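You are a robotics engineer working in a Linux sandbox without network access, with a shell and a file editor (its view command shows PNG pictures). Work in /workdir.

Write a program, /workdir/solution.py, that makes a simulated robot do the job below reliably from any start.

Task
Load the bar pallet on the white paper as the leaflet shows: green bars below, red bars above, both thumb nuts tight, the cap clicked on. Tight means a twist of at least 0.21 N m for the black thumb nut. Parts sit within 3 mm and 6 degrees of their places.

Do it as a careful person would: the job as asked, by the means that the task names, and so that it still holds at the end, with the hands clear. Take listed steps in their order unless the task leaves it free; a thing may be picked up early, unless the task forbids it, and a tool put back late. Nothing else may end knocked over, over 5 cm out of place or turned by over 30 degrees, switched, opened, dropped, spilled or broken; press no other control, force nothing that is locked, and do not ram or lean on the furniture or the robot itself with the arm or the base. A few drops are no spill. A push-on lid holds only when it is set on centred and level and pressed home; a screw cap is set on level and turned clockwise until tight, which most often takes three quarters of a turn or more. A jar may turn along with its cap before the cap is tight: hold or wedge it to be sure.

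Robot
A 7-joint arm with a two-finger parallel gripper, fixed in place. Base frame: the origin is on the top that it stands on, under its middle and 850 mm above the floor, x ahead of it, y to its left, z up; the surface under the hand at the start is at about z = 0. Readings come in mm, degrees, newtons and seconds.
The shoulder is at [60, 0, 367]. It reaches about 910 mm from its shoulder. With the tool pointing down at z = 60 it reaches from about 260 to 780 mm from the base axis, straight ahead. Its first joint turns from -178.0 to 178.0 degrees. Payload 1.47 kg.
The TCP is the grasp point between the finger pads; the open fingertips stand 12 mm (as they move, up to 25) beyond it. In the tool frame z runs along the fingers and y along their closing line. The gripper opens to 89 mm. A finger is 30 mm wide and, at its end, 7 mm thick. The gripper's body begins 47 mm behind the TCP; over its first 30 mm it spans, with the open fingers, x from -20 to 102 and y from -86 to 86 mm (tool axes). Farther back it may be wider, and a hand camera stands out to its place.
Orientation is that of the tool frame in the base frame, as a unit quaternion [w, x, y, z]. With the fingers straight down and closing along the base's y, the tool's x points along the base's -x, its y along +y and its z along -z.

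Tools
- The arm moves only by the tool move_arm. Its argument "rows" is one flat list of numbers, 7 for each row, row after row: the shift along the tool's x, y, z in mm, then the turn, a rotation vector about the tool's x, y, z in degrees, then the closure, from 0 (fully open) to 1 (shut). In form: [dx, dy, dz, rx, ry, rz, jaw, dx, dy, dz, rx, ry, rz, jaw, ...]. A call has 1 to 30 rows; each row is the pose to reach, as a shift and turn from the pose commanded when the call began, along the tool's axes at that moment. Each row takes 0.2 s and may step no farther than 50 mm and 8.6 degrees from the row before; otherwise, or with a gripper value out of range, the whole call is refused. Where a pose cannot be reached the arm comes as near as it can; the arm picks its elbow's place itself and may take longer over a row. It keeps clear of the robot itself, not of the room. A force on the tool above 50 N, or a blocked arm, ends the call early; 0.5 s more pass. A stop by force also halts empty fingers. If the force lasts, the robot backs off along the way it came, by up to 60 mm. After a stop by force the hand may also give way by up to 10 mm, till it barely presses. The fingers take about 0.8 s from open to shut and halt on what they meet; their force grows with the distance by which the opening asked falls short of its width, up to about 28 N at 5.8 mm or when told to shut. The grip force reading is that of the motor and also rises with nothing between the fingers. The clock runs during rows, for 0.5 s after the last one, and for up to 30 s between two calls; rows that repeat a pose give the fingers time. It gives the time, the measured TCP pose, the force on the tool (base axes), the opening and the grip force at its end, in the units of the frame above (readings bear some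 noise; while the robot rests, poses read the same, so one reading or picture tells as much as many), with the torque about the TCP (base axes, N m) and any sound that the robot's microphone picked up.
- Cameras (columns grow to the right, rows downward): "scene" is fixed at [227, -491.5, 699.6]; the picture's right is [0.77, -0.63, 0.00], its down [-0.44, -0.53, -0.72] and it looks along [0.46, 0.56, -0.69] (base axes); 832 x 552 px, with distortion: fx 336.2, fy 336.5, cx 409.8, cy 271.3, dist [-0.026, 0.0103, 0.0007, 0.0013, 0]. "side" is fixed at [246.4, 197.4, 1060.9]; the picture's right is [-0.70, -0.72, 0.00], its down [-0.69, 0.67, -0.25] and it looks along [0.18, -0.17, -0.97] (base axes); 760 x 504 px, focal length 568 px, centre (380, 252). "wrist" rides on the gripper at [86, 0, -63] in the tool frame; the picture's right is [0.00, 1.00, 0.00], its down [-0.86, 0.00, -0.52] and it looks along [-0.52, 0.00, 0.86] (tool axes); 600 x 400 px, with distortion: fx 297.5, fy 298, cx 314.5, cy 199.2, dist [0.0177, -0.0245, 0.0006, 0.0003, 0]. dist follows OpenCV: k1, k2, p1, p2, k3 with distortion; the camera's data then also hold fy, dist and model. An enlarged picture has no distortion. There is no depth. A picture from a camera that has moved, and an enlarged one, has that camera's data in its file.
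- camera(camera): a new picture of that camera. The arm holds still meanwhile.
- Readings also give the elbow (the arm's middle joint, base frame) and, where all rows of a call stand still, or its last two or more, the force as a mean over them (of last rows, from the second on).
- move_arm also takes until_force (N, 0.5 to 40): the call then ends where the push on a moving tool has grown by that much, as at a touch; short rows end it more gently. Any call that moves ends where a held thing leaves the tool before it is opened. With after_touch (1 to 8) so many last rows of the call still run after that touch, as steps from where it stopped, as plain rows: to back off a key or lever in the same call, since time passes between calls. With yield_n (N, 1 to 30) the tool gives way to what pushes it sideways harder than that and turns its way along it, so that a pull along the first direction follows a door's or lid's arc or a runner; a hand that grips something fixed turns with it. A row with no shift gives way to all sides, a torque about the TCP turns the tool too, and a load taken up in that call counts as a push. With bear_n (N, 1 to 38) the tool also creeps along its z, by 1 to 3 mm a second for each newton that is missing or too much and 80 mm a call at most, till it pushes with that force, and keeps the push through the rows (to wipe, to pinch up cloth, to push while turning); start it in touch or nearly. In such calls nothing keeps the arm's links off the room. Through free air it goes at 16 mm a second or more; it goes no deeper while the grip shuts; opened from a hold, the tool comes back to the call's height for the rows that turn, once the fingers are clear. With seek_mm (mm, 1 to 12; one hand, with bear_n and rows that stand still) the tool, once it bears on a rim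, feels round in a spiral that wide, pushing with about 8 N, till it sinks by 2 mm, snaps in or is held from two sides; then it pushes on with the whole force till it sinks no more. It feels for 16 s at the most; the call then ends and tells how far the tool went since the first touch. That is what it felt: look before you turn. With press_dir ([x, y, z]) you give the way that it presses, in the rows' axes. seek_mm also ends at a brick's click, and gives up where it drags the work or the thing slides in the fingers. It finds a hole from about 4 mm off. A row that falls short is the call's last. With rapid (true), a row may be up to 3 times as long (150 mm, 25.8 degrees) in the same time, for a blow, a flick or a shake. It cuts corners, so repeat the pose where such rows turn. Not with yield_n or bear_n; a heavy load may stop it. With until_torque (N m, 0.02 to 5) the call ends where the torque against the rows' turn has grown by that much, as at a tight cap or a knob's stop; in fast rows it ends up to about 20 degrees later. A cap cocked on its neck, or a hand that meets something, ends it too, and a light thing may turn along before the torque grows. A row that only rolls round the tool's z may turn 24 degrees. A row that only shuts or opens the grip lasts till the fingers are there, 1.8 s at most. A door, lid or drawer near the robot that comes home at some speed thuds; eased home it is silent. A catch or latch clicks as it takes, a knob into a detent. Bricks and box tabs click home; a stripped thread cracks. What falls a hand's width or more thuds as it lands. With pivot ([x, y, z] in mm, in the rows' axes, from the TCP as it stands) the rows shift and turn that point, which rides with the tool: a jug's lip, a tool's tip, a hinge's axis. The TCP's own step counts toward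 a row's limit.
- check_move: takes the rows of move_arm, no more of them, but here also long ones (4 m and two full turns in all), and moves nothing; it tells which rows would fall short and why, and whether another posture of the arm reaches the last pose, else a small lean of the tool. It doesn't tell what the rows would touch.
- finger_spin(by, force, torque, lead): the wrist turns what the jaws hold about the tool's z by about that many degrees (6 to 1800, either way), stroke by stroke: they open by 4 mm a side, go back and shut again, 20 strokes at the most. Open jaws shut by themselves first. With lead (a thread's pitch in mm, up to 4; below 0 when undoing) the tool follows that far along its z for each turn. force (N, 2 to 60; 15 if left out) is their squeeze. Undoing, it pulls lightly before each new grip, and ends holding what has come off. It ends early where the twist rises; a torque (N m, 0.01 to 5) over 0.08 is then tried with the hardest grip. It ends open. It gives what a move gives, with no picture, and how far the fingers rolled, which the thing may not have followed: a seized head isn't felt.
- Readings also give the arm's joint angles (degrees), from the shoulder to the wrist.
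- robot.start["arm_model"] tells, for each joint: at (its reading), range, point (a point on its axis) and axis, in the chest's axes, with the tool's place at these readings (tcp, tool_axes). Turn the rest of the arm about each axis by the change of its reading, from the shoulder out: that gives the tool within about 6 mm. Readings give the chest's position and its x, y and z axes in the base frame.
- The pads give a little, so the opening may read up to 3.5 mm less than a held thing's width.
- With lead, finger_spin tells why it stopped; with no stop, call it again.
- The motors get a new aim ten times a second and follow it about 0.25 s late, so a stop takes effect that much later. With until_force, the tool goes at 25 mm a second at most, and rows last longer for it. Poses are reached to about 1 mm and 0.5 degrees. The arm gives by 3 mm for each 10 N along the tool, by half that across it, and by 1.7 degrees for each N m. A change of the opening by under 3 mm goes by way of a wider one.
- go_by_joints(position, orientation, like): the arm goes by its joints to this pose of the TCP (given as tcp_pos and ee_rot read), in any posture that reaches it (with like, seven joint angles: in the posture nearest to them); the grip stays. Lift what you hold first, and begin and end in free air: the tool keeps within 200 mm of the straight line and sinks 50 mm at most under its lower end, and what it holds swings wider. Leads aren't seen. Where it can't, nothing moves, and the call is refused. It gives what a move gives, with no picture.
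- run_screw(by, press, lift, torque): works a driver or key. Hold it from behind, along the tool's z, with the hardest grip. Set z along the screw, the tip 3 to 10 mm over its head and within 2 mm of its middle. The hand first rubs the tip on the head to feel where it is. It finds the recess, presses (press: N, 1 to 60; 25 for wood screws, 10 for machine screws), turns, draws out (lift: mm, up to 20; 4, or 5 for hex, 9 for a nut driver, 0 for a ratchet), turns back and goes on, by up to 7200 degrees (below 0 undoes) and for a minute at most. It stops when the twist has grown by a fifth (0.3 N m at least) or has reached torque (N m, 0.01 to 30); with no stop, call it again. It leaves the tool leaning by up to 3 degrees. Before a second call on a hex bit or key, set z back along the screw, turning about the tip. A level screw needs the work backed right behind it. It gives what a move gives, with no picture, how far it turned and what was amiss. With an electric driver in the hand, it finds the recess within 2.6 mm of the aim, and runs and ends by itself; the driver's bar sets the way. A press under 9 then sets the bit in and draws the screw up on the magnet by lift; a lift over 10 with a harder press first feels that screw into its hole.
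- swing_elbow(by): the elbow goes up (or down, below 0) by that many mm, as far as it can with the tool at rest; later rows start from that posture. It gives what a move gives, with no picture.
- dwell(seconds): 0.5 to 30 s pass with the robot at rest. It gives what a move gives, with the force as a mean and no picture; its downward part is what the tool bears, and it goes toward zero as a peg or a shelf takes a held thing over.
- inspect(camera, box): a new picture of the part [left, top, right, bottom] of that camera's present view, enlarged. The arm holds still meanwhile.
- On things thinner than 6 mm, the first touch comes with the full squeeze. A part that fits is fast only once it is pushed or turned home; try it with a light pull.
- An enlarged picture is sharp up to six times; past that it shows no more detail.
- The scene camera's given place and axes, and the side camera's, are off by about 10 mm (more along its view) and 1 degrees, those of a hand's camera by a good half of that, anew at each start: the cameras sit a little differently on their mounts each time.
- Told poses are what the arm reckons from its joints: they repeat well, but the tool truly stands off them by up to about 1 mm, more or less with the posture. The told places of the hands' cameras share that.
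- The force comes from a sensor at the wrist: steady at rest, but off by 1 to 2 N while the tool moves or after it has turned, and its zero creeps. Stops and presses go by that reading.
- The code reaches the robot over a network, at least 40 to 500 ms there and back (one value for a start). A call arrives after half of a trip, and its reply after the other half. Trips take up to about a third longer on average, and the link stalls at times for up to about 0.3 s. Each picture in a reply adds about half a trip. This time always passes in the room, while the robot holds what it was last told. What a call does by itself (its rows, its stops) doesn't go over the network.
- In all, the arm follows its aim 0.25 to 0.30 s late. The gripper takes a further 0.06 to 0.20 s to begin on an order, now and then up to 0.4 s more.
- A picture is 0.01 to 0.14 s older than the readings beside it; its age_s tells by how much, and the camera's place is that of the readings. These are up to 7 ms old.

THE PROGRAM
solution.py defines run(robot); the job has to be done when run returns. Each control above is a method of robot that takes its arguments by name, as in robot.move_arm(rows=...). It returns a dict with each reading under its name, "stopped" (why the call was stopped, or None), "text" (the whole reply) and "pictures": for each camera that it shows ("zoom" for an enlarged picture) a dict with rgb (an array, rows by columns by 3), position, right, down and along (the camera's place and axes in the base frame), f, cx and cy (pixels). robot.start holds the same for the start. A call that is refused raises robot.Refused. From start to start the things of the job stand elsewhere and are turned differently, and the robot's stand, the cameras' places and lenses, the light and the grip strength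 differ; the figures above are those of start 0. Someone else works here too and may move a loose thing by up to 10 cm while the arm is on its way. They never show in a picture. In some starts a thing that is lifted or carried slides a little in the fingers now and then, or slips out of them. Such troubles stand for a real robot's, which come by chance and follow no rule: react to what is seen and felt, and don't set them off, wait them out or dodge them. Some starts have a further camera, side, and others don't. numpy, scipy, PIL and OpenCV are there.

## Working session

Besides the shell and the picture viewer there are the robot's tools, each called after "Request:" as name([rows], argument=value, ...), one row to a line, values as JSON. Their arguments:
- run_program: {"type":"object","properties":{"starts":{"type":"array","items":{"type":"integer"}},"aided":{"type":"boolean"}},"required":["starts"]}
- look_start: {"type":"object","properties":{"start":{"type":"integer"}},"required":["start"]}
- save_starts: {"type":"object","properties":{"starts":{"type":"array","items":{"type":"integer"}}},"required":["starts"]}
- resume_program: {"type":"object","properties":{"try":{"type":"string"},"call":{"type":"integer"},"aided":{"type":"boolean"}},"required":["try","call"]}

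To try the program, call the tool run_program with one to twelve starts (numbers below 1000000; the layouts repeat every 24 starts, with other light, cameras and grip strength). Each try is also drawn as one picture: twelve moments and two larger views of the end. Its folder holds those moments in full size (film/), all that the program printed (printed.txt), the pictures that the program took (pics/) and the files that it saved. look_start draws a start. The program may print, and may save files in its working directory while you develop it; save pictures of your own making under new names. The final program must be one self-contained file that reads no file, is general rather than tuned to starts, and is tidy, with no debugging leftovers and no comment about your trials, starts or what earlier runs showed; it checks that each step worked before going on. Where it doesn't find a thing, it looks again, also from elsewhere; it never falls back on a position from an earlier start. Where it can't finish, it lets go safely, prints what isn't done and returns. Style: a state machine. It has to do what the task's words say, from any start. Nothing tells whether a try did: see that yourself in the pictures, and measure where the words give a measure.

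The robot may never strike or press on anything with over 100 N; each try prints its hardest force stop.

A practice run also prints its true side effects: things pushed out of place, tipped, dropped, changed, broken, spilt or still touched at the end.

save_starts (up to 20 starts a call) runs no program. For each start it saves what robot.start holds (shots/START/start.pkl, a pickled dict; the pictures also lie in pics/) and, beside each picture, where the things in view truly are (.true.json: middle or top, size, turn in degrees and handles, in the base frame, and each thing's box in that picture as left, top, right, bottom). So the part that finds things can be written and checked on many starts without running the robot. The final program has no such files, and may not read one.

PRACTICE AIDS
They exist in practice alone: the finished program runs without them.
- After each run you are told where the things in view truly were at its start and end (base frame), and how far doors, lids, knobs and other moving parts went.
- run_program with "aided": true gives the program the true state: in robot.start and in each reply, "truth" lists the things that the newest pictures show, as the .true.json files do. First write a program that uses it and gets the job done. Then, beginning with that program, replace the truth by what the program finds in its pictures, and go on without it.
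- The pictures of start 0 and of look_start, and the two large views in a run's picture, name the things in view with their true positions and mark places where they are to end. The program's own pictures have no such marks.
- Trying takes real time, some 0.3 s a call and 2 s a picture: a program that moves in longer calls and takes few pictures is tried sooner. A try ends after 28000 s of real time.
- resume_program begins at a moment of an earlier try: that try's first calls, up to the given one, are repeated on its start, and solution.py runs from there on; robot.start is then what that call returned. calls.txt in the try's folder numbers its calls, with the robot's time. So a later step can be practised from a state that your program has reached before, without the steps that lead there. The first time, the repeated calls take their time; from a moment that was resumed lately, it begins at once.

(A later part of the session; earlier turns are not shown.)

Request:
run_program(starts=[123,124,125,126,127,128,129,130,131,132,133,134])

```text
start 123: the program ran to its end; ended at 1268 s after 639 calls; force stops 0; side effects: none; picture: runs/038_start123/film.png
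truly, at the start (base frame, mm): green anodised bar middle [214.0, 60.0, 17.0], turned -89.0 degrees; green anodised bar middle [214.0, 10.0, 17.0], turned -91.0 degrees; green anodised bar middle [214.0, -40.0, 17.0], turned -90.0 degrees; green anodised bar middle [223.0, -156.0, 17.0], turned -88.0 degrees; green anodised bar middle [272.0, -244.0, 13.0], turned -56.0 degrees; red anodised bar middle [429.0, -40.0, 13.0], turned 179.0 degrees; red anodised bar middle [347.0, 240.0, 13.0], turned 137.0 degrees; red anodised bar middle [346.0, -40.0, 17.0], turned -90.0 degrees; red anodised bar middle [346.0, -90.0, 17.0], turned -88.0 degrees; red anodised bar middle [346.0, -140.0, 17.0], turned -91.0 degrees; yellow divider middle [513.0, 415.0, 22.0], turned -90.0 degrees; white strap middle [513.0, 165.0, 20.0], turned -90.0 degrees; black thumb nut middle [436.0, 196.0, 16.0], turned 78.0 degrees; black thumb nut middle [251.0, 469.0, 8.0], turned -145.0 degrees; blue cap middle [404.0, 49.0, 16.0], turned -99.0 degrees; bar tray middle [280.0, -40.0, 5.0], turned -90.0 degrees
truly, at the end (base frame, mm): green anodised bar middle [231.0, 214.0, 25.0], turned 88.0 degrees; green anodised bar middle [230.0, 173.0, 25.0], turned -92.0 degrees; green anodised bar middle [234.0, 337.0, 25.0], turned -92.0 degrees; green anodised bar middle [233.0, 296.0, 25.0], turned 89.0 degrees; green anodised bar middle [231.0, 255.0, 25.0], turned -91.0 degrees; red anodised bar middle [233.0, 297.0, 58.0], turned 86.0 degrees; red anodised bar middle [231.0, 215.0, 58.0], turned 86.0 degrees; red anodised bar middle [229.0, 173.0, 58.0], turned -92.0 degrees; red anodised bar middle [231.0, 256.0, 58.0], turned -92.0 degrees; red anodised bar middle [234.0, 338.0,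 58.0], turned -90.0 degrees; yellow divider middle [232.0, 256.0, 43.0], turned -92.0 degrees; white strap middle [232.0, 256.0, 74.0], turned -92.0 degrees; black thumb nut middle [215.0, 174.0, 86.0], turned -106.0 degrees; black thumb nut middle [220.0, 337.0, 86.0], turned -26.0 degrees; blue cap middle [218.0, 256.0, 88.0], turned -36.0 degrees; bar pallet middle [232.0, 255.0, 46.0], turned -92.0 degrees
truly, parts that move: feeder ram slides from 0 (shut) to 124 (open) mm: 0 at the start, 0 to 0 on the way, 0 at the end
Done: the pallet is loaded, both nuts are tight and the cap has clicked on.

start 124: the program ran to its end; ended at 1237 s after 495 calls; force stops 0; side effects: none; picture: runs/038_start124/film.png
truly, at the start (base frame, mm): green anodised bar middle [214.0, 260.0, 17.0], turned -89.0 degrees; green anodised bar middle [262.0, 56.0, 17.0], turned -94.0 degrees; green anodised bar middle [214.0, 160.0, 17.0], turned -90.0 degrees; green anodised bar middle [462.0, 130.0, 13.0], turned -163.0 degrees; green anodised bar middle [338.0, 114.0, 17.0], turned -90.0 degrees; red anodised bar middle [346.0, 260.0, 17.0], turned -91.0 degrees; red anodised bar middle [537.0, 159.0, 13.0], turned 1.0 degrees; red anodised bar middle [341.0, 185.0, 17.0], turned -54.0 degrees; red anodised bar middle [221.0, -34.0, 13.0], turned -179.0 degrees; red anodised bar middle [440.0, -42.0, 13.0], turned 124.0 degrees; yellow divider middle [513.0, 615.0, 22.0], turned -90.0 degrees; white strap middle [513.0, 365.0, 20.0], turned -90.0 degrees; black thumb nut middle [374.0, 428.0, 8.0], turned -121.0 degrees; black thumb nut middle [403.0, 580.0, 8.0], turned -131.0 degrees; blue cap middle [347.0, 602.0, 9.0], turned -20.0 degrees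; bar pallet middle [218.0, 452.0, 46.0], turned -90.0 degrees
truly, at the end (base frame, mm): green anodised bar middle [217.0, 451.0, 25.0], turned -94.0 degrees; green anodised bar middle [222.0, 533.0, 25.0], turned -93.0 degrees; green anodised bar middle [213.0, 369.0, 25.0], turned -93.0 degrees; green anodised bar middle [215.0, 411.0, 25.0], turned 86.0 degrees; green anodised bar middle [220.0, 492.0, 25.0], turned 88.0 degrees; red anodised bar middle [216.0, 410.0, 58.0], turned 88.0 degrees; red anodised bar middle [220.0, 492.0, 58.0], turned 88.0 degrees; red anodised bar middle [217.0, 451.0, 58.0], turned -94.0 degrees; red anodised bar middle [222.0, 533.0, 58.0], turned -93.0 degrees; red anodised bar middle [212.0, 369.0, 58.0], turned -93.0 degrees; yellow divider middle [218.0, 451.0, 43.0], turned -93.0 degrees; white strap middle [218.0, 451.0, 74.0], turned -93.0 degrees; black thumb nut middle [199.0, 370.0, 86.0], turned -91.0 degrees; black thumb nut middle [208.0, 534.0, 86.0], turned -135.0 degrees; blue cap middle [203.0, 452.0, 88.0], turned -112.0 degrees; bar pallet middle [217.0, 451.0, 46.0], turned -93.0 degrees
Done: the pallet is loaded, both nuts are tight and the cap has clicked on.

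start 125: the program ran to its end; ended at 1284 s after 649 calls; force stops 0; side effects: none; picture: runs/038_start125/film.png
truly, at the start (base frame, mm): green anodised bar middle [326.0, 32.0, 17.0], turned -136.0 degrees; green anodised bar middle [290.0, -2.0, 17.0], turned -138.0 degrees; green anodised bar middle [112.0, -179.0, 13.0], turned 69.0 degrees; green anodised bar middle [217.0, -70.0, 17.0], turned -139.0 degrees; green anodised bar middle [181.0, -105.0, 17.0], turned -136.0 degrees; red anodised bar middle [417.0, -64.0, 17.0], turned -138.0 degrees; red anodised bar middle [355.0, -319.0, 13.0], turned 152.0 degrees; red anodised bar middle [326.0, -149.0, 17.0], turned 80.0 degrees; red anodised bar middle [262.0, -197.0, 17.0], turned 33.0 degrees; red anodised bar middle [553.0, -301.0, 13.0], turned -129.0 degrees; yellow divider middle [797.0, 69.0, 22.0], turned -134.0 degrees; white strap middle [622.0, -109.0, 20.0], turned -134.0 degrees; black thumb nut middle [536.0, 85.0, 8.0], turned -44.0 degrees; black thumb nut middle [605.0, 51.0, 8.0], turned -41.0 degrees; blue cap middle [463.0, -270.0, 9.0], turned 34.0 degrees; desk computer middle [69.0, -387.0, 224.0], turned -135.0 degrees
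truly, at the end (base frame, mm): green anodised bar middle [446.0, 141.0, 25.0], turned 44.0 degrees; green anodised bar middle [475.0, 170.0, 25.0], turned -136.0 degrees; green anodised bar middle [504.0, 198.0, 25.0], turned 46.0 degrees; green anodised bar middle [417.0, 112.0, 25.0], turned -135.0 degrees; green anodised bar middle [533.0, 227.0, 25.0], turned -135.0 degrees; red anodised bar middle [417.0, 111.0, 58.0], turned -134.0 degrees; red anodised bar middle [446.0, 141.0, 58.0], turned 46.0 degrees; red anodised bar middle [504.0, 198.0, 58.0], turned 46.0 degrees; red anodised bar middle [534.0, 227.0, 58.0], turned -135.0 degrees; red anodised bar middle [476.0, 170.0, 58.0], turned -135.0 degrees; yellow divider middle [475.0, 170.0, 43.0], turned -135.0 degrees; white strap middle [476.0, 169.0, 74.0], turned -135.0 degrees; black thumb nut middle [407.0, 122.0, 86.0], turned 88.0 degrees; black thumb nut middle [524.0, 237.0, 86.0], turned -56.0 degrees; blue cap middle [466.0, 179.0, 88.0], turned -161.0 degrees; bar pallet middle [475.0, 169.0, 46.0], turned -135.0 degrees
Done: the pallet is loaded, both nuts are tight and the cap has clicked on.

start 126: the program ran to its end; ended at 1242 s after 586 calls; force stops 0; side effects: none; picture: runs/038_start126/film.png
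truly, at the start (base frame, mm): green anodised bar middle [325.0, -23.0, 17.0], turned -51.0 degrees; green anodised bar middle [431.0, -306.0, 13.0], turned -67.0 degrees; green anodised bar middle [392.0, -89.0, 17.0], turned -45.0 degrees; green anodised bar middle [427.0, -124.0, 17.0], turned -47.0 degrees; green anodised bar middle [588.0, -166.0, 13.0], turned -146.0 degrees; red anodised bar middle [597.0, 96.0, 13.0], turned 75.0 degrees; red anodised bar middle [450.0, 39.0, 17.0], turned -45.0 degrees; red anodised bar middle [485.0, 4.0, 17.0], turned -45.0 degrees; red anodised bar middle [716.0, -8.0, 13.0], turned -42.0 degrees; red anodised bar middle [556.0, -66.0, 17.0], turned -46.0 degrees; yellow divider middle [301.0, 441.0, 22.0], turned -47.0 degrees; white strap middle [472.0, 259.0, 20.0], turned -47.0 degrees; black thumb nut middle [334.0, 181.0, 9.0], turned -74.0 degrees; black thumb nut middle [275.0, 253.0, 8.0], turned -24.0 degrees; blue cap middle [174.0, 370.0, 9.0], turned -117.0 degrees; strap board middle [366.0, 330.0, 8.0], turned -47.0 degrees
truly, at the end (base frame, mm): green anodised bar middle [291.0, 136.0, 25.0], turned 131.0 degrees; green anodised bar middle [264.0, 166.0, 25.0], turned -48.0 degrees; green anodised bar middle [319.0, 106.0, 25.0], turned -47.0 degrees; green anodised bar middle [236.0, 197.0, 25.0], turned 134.0 degrees; green anodised bar middle [209.0, 227.0, 25.0], turned -48.0 degrees; red anodised bar middle [209.0, 227.0, 58.0], turned -48.0 degrees; red anodised bar middle [292.0, 137.0, 58.0], turned 131.0 degrees; red anodised bar middle [236.0, 197.0, 58.0], turned 134.0 degrees; red anodised bar middle [320.0, 106.0, 58.0], turned -48.0 degrees; red anodised bar middle [264.0, 166.0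, 58.0], turned -48.0 degrees; yellow divider middle [264.0, 167.0, 43.0], turned -47.0 degrees; white strap middle [264.0, 167.0, 74.0], turned -47.0 degrees; black thumb nut middle [198.0, 218.0, 86.0], turned -106.0 degrees; black thumb nut middle [309.0, 97.0, 86.0], turned -38.0 degrees; blue cap middle [254.0, 157.0, 88.0], turned -74.0 degrees; bar pallet middle [264.0, 167.0, 46.0], turned -47.0 degrees
Done: the pallet is loaded, both nuts are tight and the cap has clicked on.

start 127: the program ran to its end; ended at 1154 s after 522 calls; force stops 0; side effects: none; picture: runs/038_start127/film.png
truly, at the start (base frame, mm): green anodised bar middle [214.0, 160.0, 17.0], turned -89.0 degrees; green anodised bar middle [214.0, 110.0, 17.0], turned -91.0 degrees; green anodised bar middle [176.0, -130.0, 13.0], turned 89.0 degrees; green anodised bar middle [214.0, 10.0, 17.0], turned -92.0 degrees; green anodised bar middle [204.0, -47.0, 17.0], turned -95.0 degrees; red anodised bar middle [364.0, 113.0, 17.0], turned 27.0 degrees; red anodised bar middle [590.0, 39.0, 13.0], turned 63.0 degrees; red anodised bar middle [368.0, 286.0, 13.0], turned -151.0 degrees; red anodised bar middle [389.0, -8.0, 17.0], turned -6.0 degrees; red anodised bar middle [493.0, -94.0, 13.0], turned 88.0 degrees; yellow divider middle [517.0, 514.0, 22.0], turned -90.0 degrees; white strap middle [517.0, 264.0, 20.0], turned -90.0 degrees; black thumb nut middle [360.0, 382.0, 8.0], turned -112.0 degrees; black thumb nut middle [430.0, 396.0, 16.0], turned -176.0 degrees; blue cap middle [452.0, 190.0, 17.0], turned -3.0 degrees; bar pallet middle [218.0, 352.0, 46.0], turned -90.0 degrees
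truly, at the end (base frame, mm): green anodised bar middle [216.0, 352.0, 24.0], turned -91.0 degrees; green anodised bar middle [217.0, 434.0, 24.0], turned -90.0 degrees; green anodised bar middle [217.0, 311.0, 24.0], turned 90.0 degrees; green anodised bar middle [216.0, 393.0, 24.0], turned 91.0 degrees; green anodised bar middle [217.0, 270.0, 24.0], turned -89.0 degrees; red anodised bar middle [216.0, 352.0, 57.0], turned -90.0 degrees; red anodised bar middle [216.0, 434.0, 57.0], turned -90.0 degrees; red anodised bar middle [217.0, 311.0, 57.0], turned 91.0 degrees; red anodised bar middle [217.0, 270.0, 57.0], turned -90.0 degrees; red anodised bar middle [217.0, 393.0, 57.0], turned 91.0 degrees; yellow divider middle [217.0, 353.0, 42.0], turned -90.0 degrees; white strap middle [217.0, 353.0, 74.0], turned -90.0 degrees; black thumb nut middle [203.0, 270.0, 86.0], turned 38.0 degrees; black thumb nut middle [202.0, 434.0, 86.0], turned 2.0 degrees; blue cap middle [203.0, 352.0, 88.0], turned 177.0 degrees; bar pallet middle [217.0, 352.0, 46.0], turned -90.0 degrees
truly, parts that move: feeder ram slides from 0 (shut) to 124 (open) mm: 0 at the start, 0 to 0 on the way, 0 at the end
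Done: the pallet is loaded, both nuts are tight and the cap has clicked on.

start 128: the program ran to its end; ended at 1126 s after 549 calls; force stops 0; side effects: none; picture: runs/038_start128/film.png
truly, at the start (base frame, mm): green anodised bar middle [327.0, -23.0, 17.0], turned -53.0 degrees; green anodised bar middle [356.0, -54.0, 17.0], turned -46.0 degrees; green anodised bar middle [383.0, -283.0, 13.0], turned 176.0 degrees; green anodised bar middle [427.0, -124.0, 17.0], turned -47.0 degrees; green anodised bar middle [491.0, -136.0, 17.0], turned -45.0 degrees; red anodised bar middle [414.0, 75.0, 16.0], turned -46.0 degrees; red anodised bar middle [411.0, 212.0, 21.0], turned -56.0 degrees; red anodised bar middle [485.0, 4.0, 17.0], turned -45.0 degrees; red anodised bar middle [520.0, -31.0, 17.0], turned -43.0 degrees; red anodised bar middle [613.0, -147.0, 13.0], turned -78.0 degrees; yellow divider middle [282.0, 444.0, 22.0], turned -45.0 degrees; white strap middle [498.0, 306.0, 12.0], turned -45.0 degrees; black thumb nut middle [432.0, 185.0, 16.0], turned -152.0 degrees; black thumb nut middle [616.0, 109.0, 8.0], turned -5.0 degrees; blue cap middle [118.0, 312.0, 9.0], turned -45.0 degrees; strap board middle [353.0, 335.0, 8.0], turned -44.0 degrees
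truly, at the end (base frame, mm): green anodised bar middle [282.0, 121.0, 25.0], turned 131.0 degrees; green anodised bar middle [200.0, 212.0, 25.0], turned -48.0 degrees; green anodised bar middle [228.0, 182.0, 25.0], turned 132.0 degrees; green anodised bar middle [254.0, 152.0, 25.0], turned -48.0 degrees; green anodised bar middle [309.0, 90.0, 25.0], turned -48.0 degrees; red anodised bar middle [227.0, 183.0, 58.0], turned 130.0 degrees; red anodised bar middle [254.0, 152.0, 58.0], turned -48.0 degrees; red anodised bar middle [282.0, 121.0, 58.0], turned 133.0 degrees; red anodised bar middle [309.0, 91.0, 58.0], turned -48.0 degrees; red anodised bar middle [200.0, 212.0, 58.0], turned -48.0 degrees; yellow divider middle [255.0, 152.0, 43.0], turned -49.0 degrees; white strap middle [255.0, 152.0, 74.0], turned -49.0 degrees; black thumb nut middle [299.0, 81.0, 86.0], turned 96.0 degrees; black thumb nut middle [190.0, 204.0, 86.0], turned -142.0 degrees; blue cap middle [244.0, 142.0, 88.0], turned -49.0 degrees; bar pallet middle [255.0, 152.0, 46.0], turned -48.0 degrees
truly, parts that move: feeder ram slides from 0 (shut) to 124 (open) mm: 0 at the start, 0 to 0 on the way, 0 at the end
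Done: the pallet is loaded, both nuts are tight and the cap has clicked on.

start 129: the program ran to its end; ended at 1434 s after 687 calls; force stops 0; side effects: none; picture: runs/038_start129/film.png
truly, at the start (base frame, mm): green anodised bar middle [260.0, -214.0, 17.0], turned -179.0 degrees; green anodised bar middle [-56.0, -209.0, 13.0], turned 16.0 degrees; green anodised bar middle [160.0, -214.0, 17.0], turned 180.0 degrees; green anodised bar middle [110.0, -214.0, 17.0], turned 178.0 degrees; green anodised bar middle [-30.0, -469.0, 13.0], turned -124.0 degrees; red anodised bar middle [260.0, -346.0, 17.0], turned 179.0 degrees; red anodised bar middle [71.0, -502.0, 13.0], turned -164.0 degrees; red anodised bar middle [197.0, -490.0, 13.0], turned -21.0 degrees; red anodised bar middle [110.0, -346.0, 17.0], turned -178.0 degrees; red anodised bar middle [60.0, -346.0, 17.0], turned 179.0 degrees; yellow divider middle [615.0, -513.0, 22.0], turned 180.0 degrees; white strap middle [365.0, -513.0, 20.0], turned 180.0 degrees; black thumb nut middle [445.0, -372.0, 8.0], turned 137.0 degrees; black thumb nut middle [502.0, -351.0, 8.0], turned 82.0 degrees; blue cap middle [341.0, -357.0, 9.0], turned -35.0 degrees; bar tray middle [160.0, -280.0, 5.0], turned 180.0 degrees
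truly, at the end (base frame, mm): green anodised bar middle [449.0, -225.0, 25.0], turned 173.0 degrees; green anodised bar middle [489.0, -229.0, 25.0], turned -4.0 degrees; green anodised bar middle [530.0, -233.0, 25.0], turned 174.0 degrees; green anodised bar middle [367.0, -217.0, 25.0], turned 174.0 degrees; green anodised bar middle [408.0, -221.0, 25.0], turned -6.0 degrees; red anodised bar middle [407.0, -222.0, 58.0], turned -3.0 degrees; red anodised bar middle [448.0, -225.0, 58.0], turned 172.0 degrees; red anodised bar middle [530.0, -233.0, 58.0], turned 175.0 degrees; red anodised bar middle [367.0, -218.0, 58.0], turned 175.0 degrees; red anodised bar middle [489.0, -230.0, 58.0], turned -4.0 degrees; yellow divider middle [448.0, -226.0, 43.0], turned 175.0 degrees; white strap middle [449.0, -225.0, 74.0], turned 174.0 degrees; black thumb nut middle [368.0, -204.0, 86.0], turned -179.0 degrees; black thumb nut middle [531.0, -219.0, 86.0], turned -161.0 degrees; blue cap middle [572.0, -138.0, 10.0], turned 71.0 degrees; bar pallet middle [448.0, -225.0, 46.0], turned 175.0 degrees
Not done. Still to put on: 1 x cap

start 130: the program ran to its end; ended at 991 s after 459 calls; force stops 0; side effects: none; picture: runs/038_start130/film.png
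truly, at the start (base frame, mm): green anodised bar middle [260.0, -214.0, 17.0], turned -179.0 degrees; green anodised bar middle [210.0, -214.0, 17.0], turned 179.0 degrees; green anodised bar middle [160.0, -214.0, 17.0], turned 180.0 degrees; green anodised bar middle [110.0, -214.0, 17.0], turned 178.0 degrees; green anodised bar middle [-33.0, -344.0, 13.0], turned -58.0 degrees; red anodised bar middle [571.0, -367.0, 13.0], turned 122.0 degrees; red anodised bar middle [109.0, -429.0, 13.0], turned -90.0 degrees; red anodised bar middle [160.0, -346.0, 17.0], turned 180.0 degrees; red anodised bar middle [110.0, -346.0, 17.0], turned -178.0 degrees; red anodised bar middle [203.0, -498.0, 13.0], turned 174.0 degrees; yellow divider middle [615.0, -513.0, 22.0], turned 180.0 degrees; white strap middle [365.0, -513.0, 20.0], turned 180.0 degrees; black thumb nut middle [418.0, -370.0, 8.0], turned 102.0 degrees; black thumb nut middle [273.0, -398.0, 12.0], turned 70.0 degrees; blue cap middle [294.0, -446.0, 17.0], turned -114.0 degrees; bar pallet middle [452.0, -218.0, 46.0], turned 180.0 degrees
truly, at the end (base frame, mm): green anodised bar middle [411.0, -216.0, 25.0], turned -4.0 degrees; green anodised bar middle [451.0, -220.0, 25.0], turned 174.0 degrees; green anodised bar middle [370.0, -214.0, 25.0], turned 176.0 degrees; green anodised bar middle [533.0, -227.0, 25.0], turned 175.0 degrees; green anodised bar middle [492.0, -224.0, 25.0], turned -4.0 degrees; red anodised bar middle [533.0, -227.0, 58.0], turned 175.0 degrees; red anodised bar middle [411.0, -217.0, 58.0], turned -3.0 degrees; red anodised bar middle [370.0, -213.0, 58.0], turned 174.0 degrees; red anodised bar middle [452.0, -220.0, 58.0], turned 174.0 degrees; red anodised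 bar middle [492.0, -224.0, 58.0], turned -3.0 degrees; yellow divider middle [452.0, -221.0, 43.0], turned 175.0 degrees; white strap middle [452.0, -220.0, 74.0], turned 175.0 degrees; black thumb nut middle [534.0, -213.0, 86.0], turned -173.0 degrees; black thumb nut middle [371.0, -199.0, 86.0], turned 96.0 degrees; blue cap middle [453.0, -206.0, 88.0], turned 31.0 degrees; bar pallet middle [452.0, -220.0, 46.0], turned 175.0 degrees
Done: the pallet is loaded, both nuts are tight and the cap has clicked on.

start 131: the program ran to its end; ended at 1121 s after 492 calls; force stops 0; side effects: none; picture: runs/038_start131/film.png
truly, at the start (base frame, mm): green anodised bar middle [334.0, 44.0, 17.0], turned -133.0 degrees; green anodised bar middle [300.0, 8.0, 17.0], turned -135.0 degrees; green anodised bar middle [265.0, -28.0, 17.0], turned -134.0 degrees; green anodised bar middle [230.0, -64.0, 17.0], turned -136.0 degrees; green anodised bar middle [177.0, -227.0, 13.0], turned -179.0 degrees; red anodised bar middle [429.0, -48.0, 17.0], turned -135.0 degrees; red anodised bar middle [395.0, -84.0, 17.0], turned -133.0 degrees; red anodised bar middle [455.0, -252.0, 13.0], turned -74.0 degrees; red anodised bar middle [325.0, -156.0, 17.0], turned -132.0 degrees; red anodised bar middle [291.0, -192.0, 17.0], turned -135.0 degrees; yellow divider middle [798.0, 64.0, 22.0], turned -135.0 degrees; white strap middle [621.0, -112.0, 20.0], turned -135.0 degrees; black thumb nut middle [583.0, 61.0, 8.0], turned 173.0 degrees; black thumb nut middle [640.0, 142.0, 8.0], turned 22.0 degrees; blue cap middle [519.0, -11.0, 9.0], turned 102.0 degrees; bar pallet middle [474.0, 166.0, 46.0], turned -135.0 degrees
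truly, at the end (base frame, mm): green anodised bar middle [444.0, 137.0, 25.0], turned 44.0 degrees; green anodised bar middle [502.0, 194.0, 25.0], turned 46.0 degrees; green anodised bar middle [531.0, 223.0, 25.0], turned -135.0 degrees; green anodised bar middle [414.0, 108.0, 25.0], turned -135.0 degrees; green anodised bar middle [473.0, 165.0, 25.0], turned -136.0 degrees; red anodised bar middle [444.0, 136.0, 58.0], turned 46.0 degrees; red anodised bar middle [502.0, 194.0, 58.0], turned 46.0 degrees; red anodised bar middle [415.0, 108.0, 58.0], turned -135.0 degrees; red anodised bar middle [473.0, 166.0, 58.0], turned -135.0 degrees; red anodised bar middle [531.0, 223.0, 58.0], turned -135.0 degrees; yellow divider middle [473.0, 166.0, 43.0], turned -135.0 degrees; white strap middle [473.0, 165.0, 74.0], turned -136.0 degrees; black thumb nut middle [405.0, 117.0, 86.0], turned -144.0 degrees; black thumb nut middle [521.0, 233.0, 87.0], turned -173.0 degrees; blue cap middle [463.0, 175.0, 88.0], turned -154.0 degrees; bar pallet middle [473.0, 165.0, 46.0], turned -135.0 degrees
Done: the pallet is loaded, both nuts are tight and the cap has clicked on.

start 132: the program ran to its end; ended at 1961 s after 893 calls; force stops 0; side effects: none; picture: runs/038_start132/film.png
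truly, at the start (base frame, mm): green anodised bar middle [321.0, -18.0, 17.0], turned -44.0 degrees; green anodised bar middle [356.0, -54.0, 17.0], turned -46.0 degrees; green anodised bar middle [539.0, -197.0, 13.0], turned 161.0 degrees; green anodised bar middle [465.0, -156.0, 17.0], turned -56.0 degrees; green anodised bar middle [697.0, -23.0, 13.0], turned -178.0 degrees; red anodised bar middle [416.0, 75.0, 16.0], turned -46.0 degrees; red anodised bar middle [450.0, 40.0, 17.0], turned -44.0 degrees; red anodised bar middle [485.0, 4.0, 17.0], turned -45.0 degrees; red anodised bar middle [520.0, -31.0, 17.0], turned -43.0 degrees; red anodised bar middle [615.0, 84.0, 13.0], turned -131.0 degrees; yellow divider middle [281.0, 444.0, 22.0], turned -45.0 degrees; white strap middle [458.0, 267.0, 20.0], turned -45.0 degrees; black thumb nut middle [322.0, 251.0, 8.0], turned -97.0 degrees; black thumb nut middle [109.0, 310.0, 8.0], turned -29.0 degrees; blue cap middle [337.0, 214.0, 10.0], turned -136.0 degrees; bar pallet middle [309.0, 95.0, 52.0], turned -33.0 degrees
truly, at the end (base frame, mm): green anodised bar middle [296.0, 113.0, 25.0], turned -52.0 degrees; green anodised bar middle [245.0, 177.0, 25.0], turned -52.0 degrees; green anodised bar middle [221.0, 209.0, 25.0], turned 129.0 degrees; green anodised bar middle [271.0, 144.0, 25.0], turned 127.0 degrees; green anodised bar middle [195.0, 241.0, 25.0], turned -52.0 degrees; red anodised bar middle [246.0, 177.0, 58.0], turned -52.0 degrees; red anodised bar middle [220.0, 209.0, 58.0], turned 129.0 degrees; red anodised bar middle [271.0, 145.0, 58.0], turned 126.0 degrees; red anodised bar middle [296.0, 112.0, 58.0], turned -52.0 degrees; red anodised bar middle [195.0, 241.0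, 58.0], turned -52.0 degrees; yellow divider middle [246.0, 177.0, 43.0], turned -52.0 degrees; white strap middle [246.0, 177.0, 74.0], turned -52.0 degrees; black thumb nut middle [184.0, 233.0, 86.0], turned -92.0 degrees; black thumb nut middle [286.0, 104.0, 86.0], turned 15.0 degrees; blue cap middle [235.0, 168.0, 88.0], turned 134.0 degrees; bar pallet middle [246.0, 177.0, 46.0], turned -52.0 degrees
truly, parts that move: feeder ram slides from 0 (shut) to 124 (open) mm: 0 at the start, 0 to 0 on the way, 0 at the end
Done: the pallet is loaded, both nuts are tight and the cap has clicked on.

start 133: the program ran to its end; ended at 1038 s after 484 calls; force stops 0; side effects: none; picture: runs/038_start133/film.png
truly, at the start (base frame, mm): green anodised bar middle [214.0, 260.0, 17.0], turned -89.0 degrees; green anodised bar middle [324.0, 47.0, 17.0], turned 92.0 degrees; green anodised bar middle [214.0, 160.0, 17.0], turned -90.0 degrees; green anodised bar middle [214.0, 110.0, 17.0], turned -92.0 degrees; green anodised bar middle [191.0, -16.0, 13.0], turned -127.0 degrees; red anodised bar middle [361.0, 474.0, 13.0], turned 20.0 degrees; red anodised bar middle [494.0, 128.0, 13.0], turned -14.0 degrees; red anodised bar middle [346.0, 160.0, 17.0], turned -90.0 degrees; red anodised bar middle [358.0, 246.0, 17.0], turned -135.0 degrees; red anodised bar middle [356.0, -53.0, 13.0], turned 111.0 degrees; yellow divider middle [519.0, 609.0, 22.0], turned -90.0 degrees; white strap middle [520.0, 359.0, 20.0], turned -90.0 degrees; black thumb nut middle [361.0, 588.0, 8.0], turned -26.0 degrees; black thumb nut middle [447.0, 304.0, 16.0], turned 44.0 degrees; blue cap middle [400.0, 377.0, 9.0], turned -97.0 degrees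; desk computer middle [323.0, -225.0, 224.0], turned -90.0 degrees
truly, at the end (base frame, mm): green anodised bar middle [210.0, 409.0, 25.0], turned 84.0 degrees; green anodised bar middle [218.0, 490.0, 25.0], turned 86.0 degrees; green anodised bar middle [214.0, 450.0, 25.0], turned -95.0 degrees; green anodised bar middle [221.0, 531.0, 25.0], turned -95.0 degrees; green anodised bar middle [206.0, 368.0, 25.0], turned -95.0 degrees; red anodised bar middle [214.0, 450.0, 58.0], turned -95.0 degrees; red anodised bar middle [206.0, 368.0, 58.0], turned -95.0 degrees; red anodised bar middle [218.0, 490.0, 58.0], turned 87.0 degrees; red anodised bar middle [211.0, 409.0, 58.0], turned 87.0 degrees; red anodised bar middle [222.0, 531.0, 58.0], turned -95.0 degrees; yellow divider middle [214.0, 450.0, 43.0], turned -95.0 degrees; white strap middle [214.0, 450.0, 74.0], turned -95.0 degrees; black thumb nut middle [208.0, 532.0, 86.0], turned 24.0 degrees; black thumb nut middle [193.0, 369.0, 86.0], turned 99.0 degrees; blue cap middle [200.0, 451.0, 88.0], turned 78.0 degrees; bar pallet middle [214.0, 449.0, 46.0], turned -95.0 degrees
Done: the pallet is loaded, both nuts are tight and the cap has clicked on.

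start 134: the program ran to its end; ended at 1115 s after 562 calls; force stops 0; side effects: none; picture: runs/038_start134/film.png
truly, at the start (base frame, mm): green anodised bar middle [194.0, -109.0, 17.0], turned -134.0 degrees; green anodised bar middle [158.0, -144.0, 17.0], turned -136.0 degrees; green anodised bar middle [123.0, -180.0, 17.0], turned -135.0 degrees; green anodised bar middle [88.0, -215.0, 17.0], turned -137.0 degrees; green anodised bar middle [52.0, -250.0, 17.0], turned -134.0 degrees; red anodised bar middle [287.0, -202.0, 17.0], turned -136.0 degrees; red anodised bar middle [252.0, -238.0, 17.0], turned -134.0 degrees; red anodised bar middle [173.0, -322.0, 17.0], turned 179.0 degrees; red anodised bar middle [280.0, -448.0, 13.0], turned -40.0 degrees; red anodised bar middle [16.0, -354.0, 13.0], turned 170.0 degrees; yellow divider middle [656.0, -69.0, 22.0], turned -135.0 degrees; white strap middle [479.0, -246.0, 20.0], turned -135.0 degrees; black thumb nut middle [477.0, -36.0, 8.0], turned 47.0 degrees; black thumb nut middle [394.0, -155.0, 8.0], turned -34.0 degrees; blue cap middle [485.0, 106.0, 9.0], turned -45.0 degrees; pallet leaflet middle [684.0, -306.0, 133.0], turned -144.0 degrees
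truly, at the end (base frame, mm): green anodised bar middle [333.0, -14.0, 25.0], turned 39.0 degrees; green anodised bar middle [427.0, 64.0, 25.0], turned -141.0 degrees; green anodised bar middle [301.0, -40.0, 25.0], turned -140.0 degrees; green anodised bar middle [364.0, 12.0, 25.0], turned -140.0 degrees; green anodised bar middle [396.0, 38.0, 25.0], turned 40.0 degrees; red anodised bar middle [301.0, -40.0, 58.0], turned -141.0 degrees; red anodised bar middle [397.0, 38.0, 57.0], turned 39.0 degrees; red anodised bar middle [428.0, 64.0, 57.0], turned -139.0 degrees; red anodised bar middle [333.0, -14.0, 58.0], turned 37.0 degrees; red anodised bar middle [364.0, 13.0, 58.0], turned -142.0 degrees; yellow divider middle [364.0, 12.0, 43.0], turned -141.0 degrees; white strap middle [364.0, 12.0, 74.0], turned -140.0 degrees; black thumb nut middle [292.0, -29.0, 86.0], turned -154.0 degrees; black thumb nut middle [419.0, 75.0, 86.0], turned -146.0 degrees; blue cap middle [355.0, 23.0, 88.0], turned -64.0 degrees; bar pallet middle [364.0, 12.0, 46.0], turned -141.0 degrees
truly, parts that move: feeder ram slides from 0 (shut) to 124 (open) mm: 0 at the start, 0 to 0 on the way, 0 at the end
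Done: the pallet is loaded, both nuts are tight and the cap has clicked on.
```

```bash
cd /workdir; md5sum solution.py; ls runs/038_start129; cat runs/038_start129/printed.txt; tail -n 150 runs/038_start129/calls.txt | cut -c1-170; ls runs/038_start129/pics | tail -n 70 | grep png
```

```text
32dcf55d6a851a99468d38efa665b277  solution.py
calls.txt
film
film.png
pics
printed.txt
solution.py
Not done. Still to put on: 1 x cap
538 1137.9 s camera
539 1143.3 s go_by_joints
540 1144.5 s dwell
541 1144.7 s camera
542 1146.0 s inspect
543 1148.6 s go_by_joints
544 1149.8 s dwell
545 1150.0 s camera
546 1152.0 s inspect
547 1152.8 s inspect
548 1170.0 s move_arm
549 1172.7 s go_by_joints
550 1173.9 s dwell
551 1174.1 s camera
552 1175.6 s inspect
553 1176.7 s inspect
554 1181.4 s go_by_joints
555 1182.6 s dwell
556 1182.8 s camera
557 1184.1 s inspect
558 1186.7 s go_by_joints
559 1187.9 s dwell
560 1188.1 s camera
561 1191.0 s go_by_joints
562 1192.2 s dwell
563 1192.3 s camera
564 1197.6 s go_by_joints
565 1198.8 s dwell
566 1199.0 s camera
567 1199.9 s inspect
568 1202.4 s go_by_joints
569 1203.6 s dwell
570 1203.8 s camera
571 1204.8 s inspect
572 1218.8 s move_arm
573 1221.5 s go_by_joints
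574 1222.7 s dwell
575 1222.8 s camera
576 1223.7 s inspect
577 1224.7 s inspect
578 1230.6 s go_by_joints
579 1231.8 s dwell
580 1231.9 s camera
581 1233.4 s inspect
582 1236.0 s go_by_joints
583 1237.2 s dwell
584 1237.4 s camera
585 1240.0 s go_by_joints
586 1241.2 s dwell
587 1241.4 s camera
588 1246.5 s go_by_joints
589 1247.7 s dwell
590 1247.9 s camera
591 1248.8 s inspect
592 1251.4 s go_by_joints
593 1252.6 s dwell
594 1252.8 s camera
595 1254.4 s inspect
596 1255.6 s inspect
597 1256.5 s inspect
598 1273.8 s go_by_joints
599 1274.9 s go_by_joints
600 1276.1 s dwell
601 1276.3 s camera
602 1276.8 s inspect
603 1278.0 s move_arm
604 1279.2 s dwell
605 1279.4 s camera
606 1279.7 s inspect
607 1284.0 s move_arm
608 1285.7 s go_by_joints
609 1287.2 s go_by_joints
610 1288.5 s dwell
611 1288.6 s camera
612 1289.7 s inspect
613 1294.9 s go_by_joints
614 1296.0 s dwell
615 1296.2 s camera
616 1297.5 s inspect
617 1298.5 s inspect
618 1301.7 s go_by_joints
619 1302.9 s dwell
620 1303.1 s camera
621 1305.9 s go_by_joints
622 1307.0 s dwell
623 1307.2 s camera
624 1313.3 s go_by_joints
625 1314.5 s dwell
626 1314.7 s camera
627 1317.2 s go_by_joints
628 1318.4 s dwell
629 1318.6 s camera
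630 1334.4 s move_arm
631 1337.0 s go_by_joints
632 1338.2 s dwell
633 1338.3 s camera
634 1344.3 s go_by_joints
635 1345.5 s dwell
636 1345.7 s camera
637 1347.2 s inspect
638 1348.2 s inspect
639 1349.1 s inspect
640 1351.5 s go_by_joints
641 1352.7 s dwell
642 1352.9 s camera
643 1354.5 s inspect
644 1356.6 s go_by_joints
645 1357.8 s dwell
646 1358.0 s camera
647 1363.4 s go_by_joints
648 1364.6 s dwell
649 1364.7 s camera
650 1367.3 s go_by_joints
651 1368.5 s dwell
652 1368.7 s camera
653 1370.6 s inspect
654 1371.3 s inspect
655 1387.1 s go_by_joints
656 1388.3 s dwell
657 1388.5 s camera
658 1389.0 s inspect
659 1390.3 s move_arm
660 1391.5 s dwell
661 1391.7 s camera
662 1392.0 s inspect
663 1395.8 s move_arm
664 1398.1 s go_by_joints
665 1400.3 s go_by_joints
666 1401.5 s dwell
667 1401.7 s camera
668 1403.0 s inspect
669 1407.7 s go_by_joints
670 1408.9 s dwell
671 1409.1 s camera
672 1410.3 s inspect
673 1413.7 s go_by_joints
674 1414.9 s dwell
675 1415.1 s camera
676 1418.8 s go_by_joints
677 1420.0 s dwell
678 1420.2 s camera
679 1425.3 s go_by_joints
680 1426.5 s dwell
681 1426.7 s camera
682 1427.6 s inspect
683 1428.7 s inspect
684 1431.2 s go_by_joints
685 1432.4 s dwell
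686 1432.6 s camera
687 1433.6 s inspect
667_zoom.png
670_wrist.png
671_zoom.png
673_zoom.png
676_wrist.png
679_wrist.png
682_wrist.png
685_wrist.png
689_wrist.png
692_wrist.png
693_zoom.png
694_zoom.png
695_zoom.png
698_wrist.png
699_zoom.png
702_wrist.png
705_wrist.png
709_wrist.png
710_zoom.png
711_zoom.png
714_wrist.png
715_zoom.png
718_wrist.png
719_zoom.png
724_wrist.png
725_zoom.png
728_wrist.png
729_zoom.png
732_wrist.png
735_wrist.png
738_wrist.png
739_zoom.png
740_zoom.png
743_wrist.png
744_zoom.png
```

View /workdir/runs/038_start129/film.png

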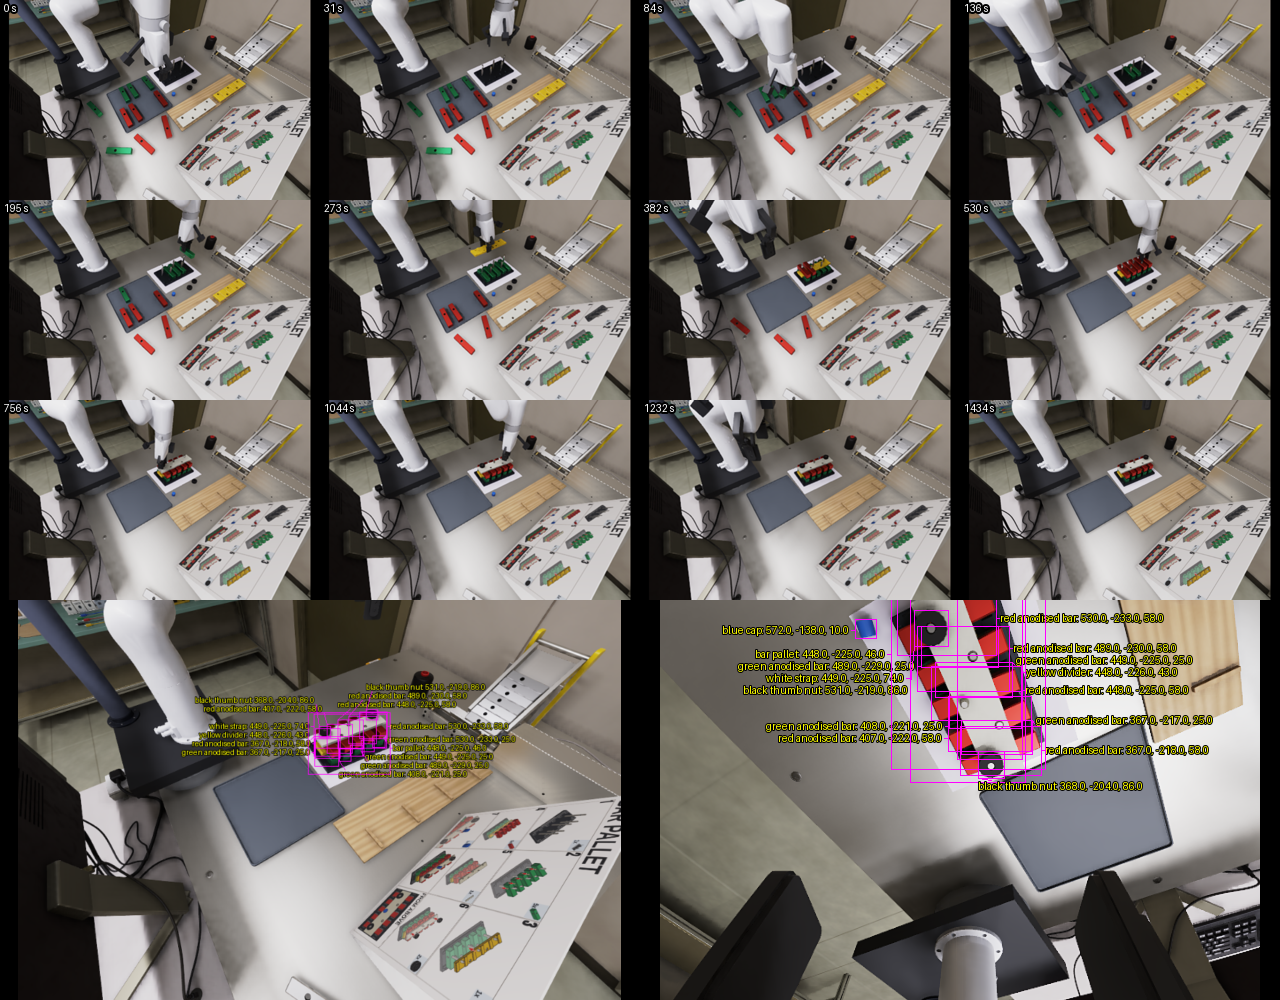

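```bash
cd /workdir; sed -n 455,540p runs/038_start129/calls.txt | awk '{printf "%s %s %s; ", $1,$2,$4} END{print ""}'; python3 - <<'E'
import glob, json, numpy as np
from PIL import Image, ImageDraw
fs=sorted(glob.glob('runs/038_start129/pics/*.png'))
names=[f.split('/')[-1] for f in fs]
idx=[i for i,n in enumerate(names) if 520<=int(n.split('_')[0])<=675]
sel=[fs[i] for i in idx if 'wrist' in names[i] or 'zoom' in names[i]]
print(len(sel),[s.split('/')[-1] for s in sel])
W,H=260,174
cols=7
rows=(len(sel)+cols-1)//cols
im=Image.new('RGB',(cols*W,rows*H))
for k,f in enumerate(sel):
    p=Image.open(f).convert('RGB'); p.thumbnail((W,H)); ImageDraw.Draw(p).text((3,3),f.split('/')[-1],fill=(255,255,0))
    im.paste(p,((k%cols)*W,(k//cols)*H))
im.save('tmp/m129.png'); print(im.size)
E
```

```text
455 867.5 inspect; 456 869.2 move_arm; 457 871.5 move_arm; 458 871.6 check_move; 459 874.9 move_arm; 460 876.2 move_arm; 461 877.6 move_arm; 462 879.4 move_arm; 463 880.6 go_by_joints; 464 884.0 go_by_joints; 465 884.9 move_arm; 466 886.1 dwell; 467 886.3 camera; 468 886.6 inspect; 469 888.2 move_arm; 470 890.8 move_arm; 471 892.1 move_arm; 472 893.0 move_arm; 473 893.9 move_arm; 474 894.9 move_arm; 475 895.8 go_by_joints; 476 897.0 dwell; 477 897.2 camera; 478 897.5 inspect; 479 899.6 move_arm; 480 963.4 finger_spin; 481 965.1 move_arm; 482 967.2 move_arm; 483 969.4 move_arm; 484 970.4 move_arm; 485 971.9 go_by_joints; 486 973.0 dwell; 487 973.2 camera; 488 973.6 inspect; 489 975.6 move_arm; 490 1044.4 finger_spin; 491 1049.7 finger_spin; 492 1054.7 finger_spin; 493 1065.8 finger_spin; 494 1078.0 finger_spin; 495 1078.8 move_arm; 496 1080.4 move_arm; 497 1081.9 move_arm; 498 1082.9 move_arm; 499 1084.1 go_by_joints; 500 1085.3 dwell; 501 1085.5 camera; 502 1085.7 inspect; 503 1087.0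 move_arm; 504 1088.2 dwell; 505 1088.4 camera; 506 1088.7 inspect; 507 1094.5 go_by_joints; 508 1095.7 dwell; 509 1095.9 camera; 510 1096.5 inspect; 511 1098.3 move_arm; 512 1098.5 check_move; 513 1101.0 move_arm; 514 1102.3 move_arm; 515 1103.6 move_arm; 516 1105.3 move_arm; 517 1109.2 go_by_joints; 518 1110.1 move_arm; 519 1111.3 dwell; 520 1111.5 camera; 521 1112.9 move_arm; 522 1113.8 move_arm; 523 1115.5 move_arm; 524 1117.4 go_by_joints; 525 1119.4 go_by_joints; 526 1120.6 dwell; 527 1120.7 camera; 528 1125.8 go_by_joints; 529 1127.0 dwell; 530 1127.1 camera; 531 1128.6 inspect; 532 1131.0 go_by_joints; 533 1132.2 dwell; 534 1132.4 camera; 535 1134.2 inspect; 536 1136.5 go_by_joints; 537 1137.7 dwell; 538 1137.9 camera; 539 1143.3 go_by_joints; 540 1144.5 dwell; 
55 ['527_wrist.png', '528_zoom.png', '538_wrist.png', '539_zoom.png', '553_wrist.png', '554_zoom.png', '557_wrist.png', '558_zoom.png', '561_wrist.png', '562_zoom.png', '573_wrist.png', '580_wrist.png', '583_wrist.png', '584_zoom.png', '587_wrist.png', '588_zoom.png', '591_wrist.png', '594_wrist.png', '595_zoom.png', '598_wrist.png', '599_zoom.png', '600_zoom.png', '605_wrist.png', '606_zoom.png', '607_zoom.png', '610_wrist.png', '611_zoom.png', '614_wrist.png', '617_wrist.png', '620_wrist.png', '621_zoom.png', '624_wrist.png', '625_zoom.png', '629_wrist.png', '630_zoom.png', '631_zoom.png', '635_wrist.png', '636_zoom.png', '639_wrist.png', '642_wrist.png', '645_wrist.png', '646_zoom.png', '649_wrist.png', '650_zoom.png', '651_zoom.png', '652_zoom.png', '656_wrist.png', '657_zoom.png', '660_wrist.png', '661_zoom.png', '666_wrist.png', '667_zoom.png', '670_wrist.png', '671_zoom.png', '673_zoom.png']
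(1820, 1392)
```

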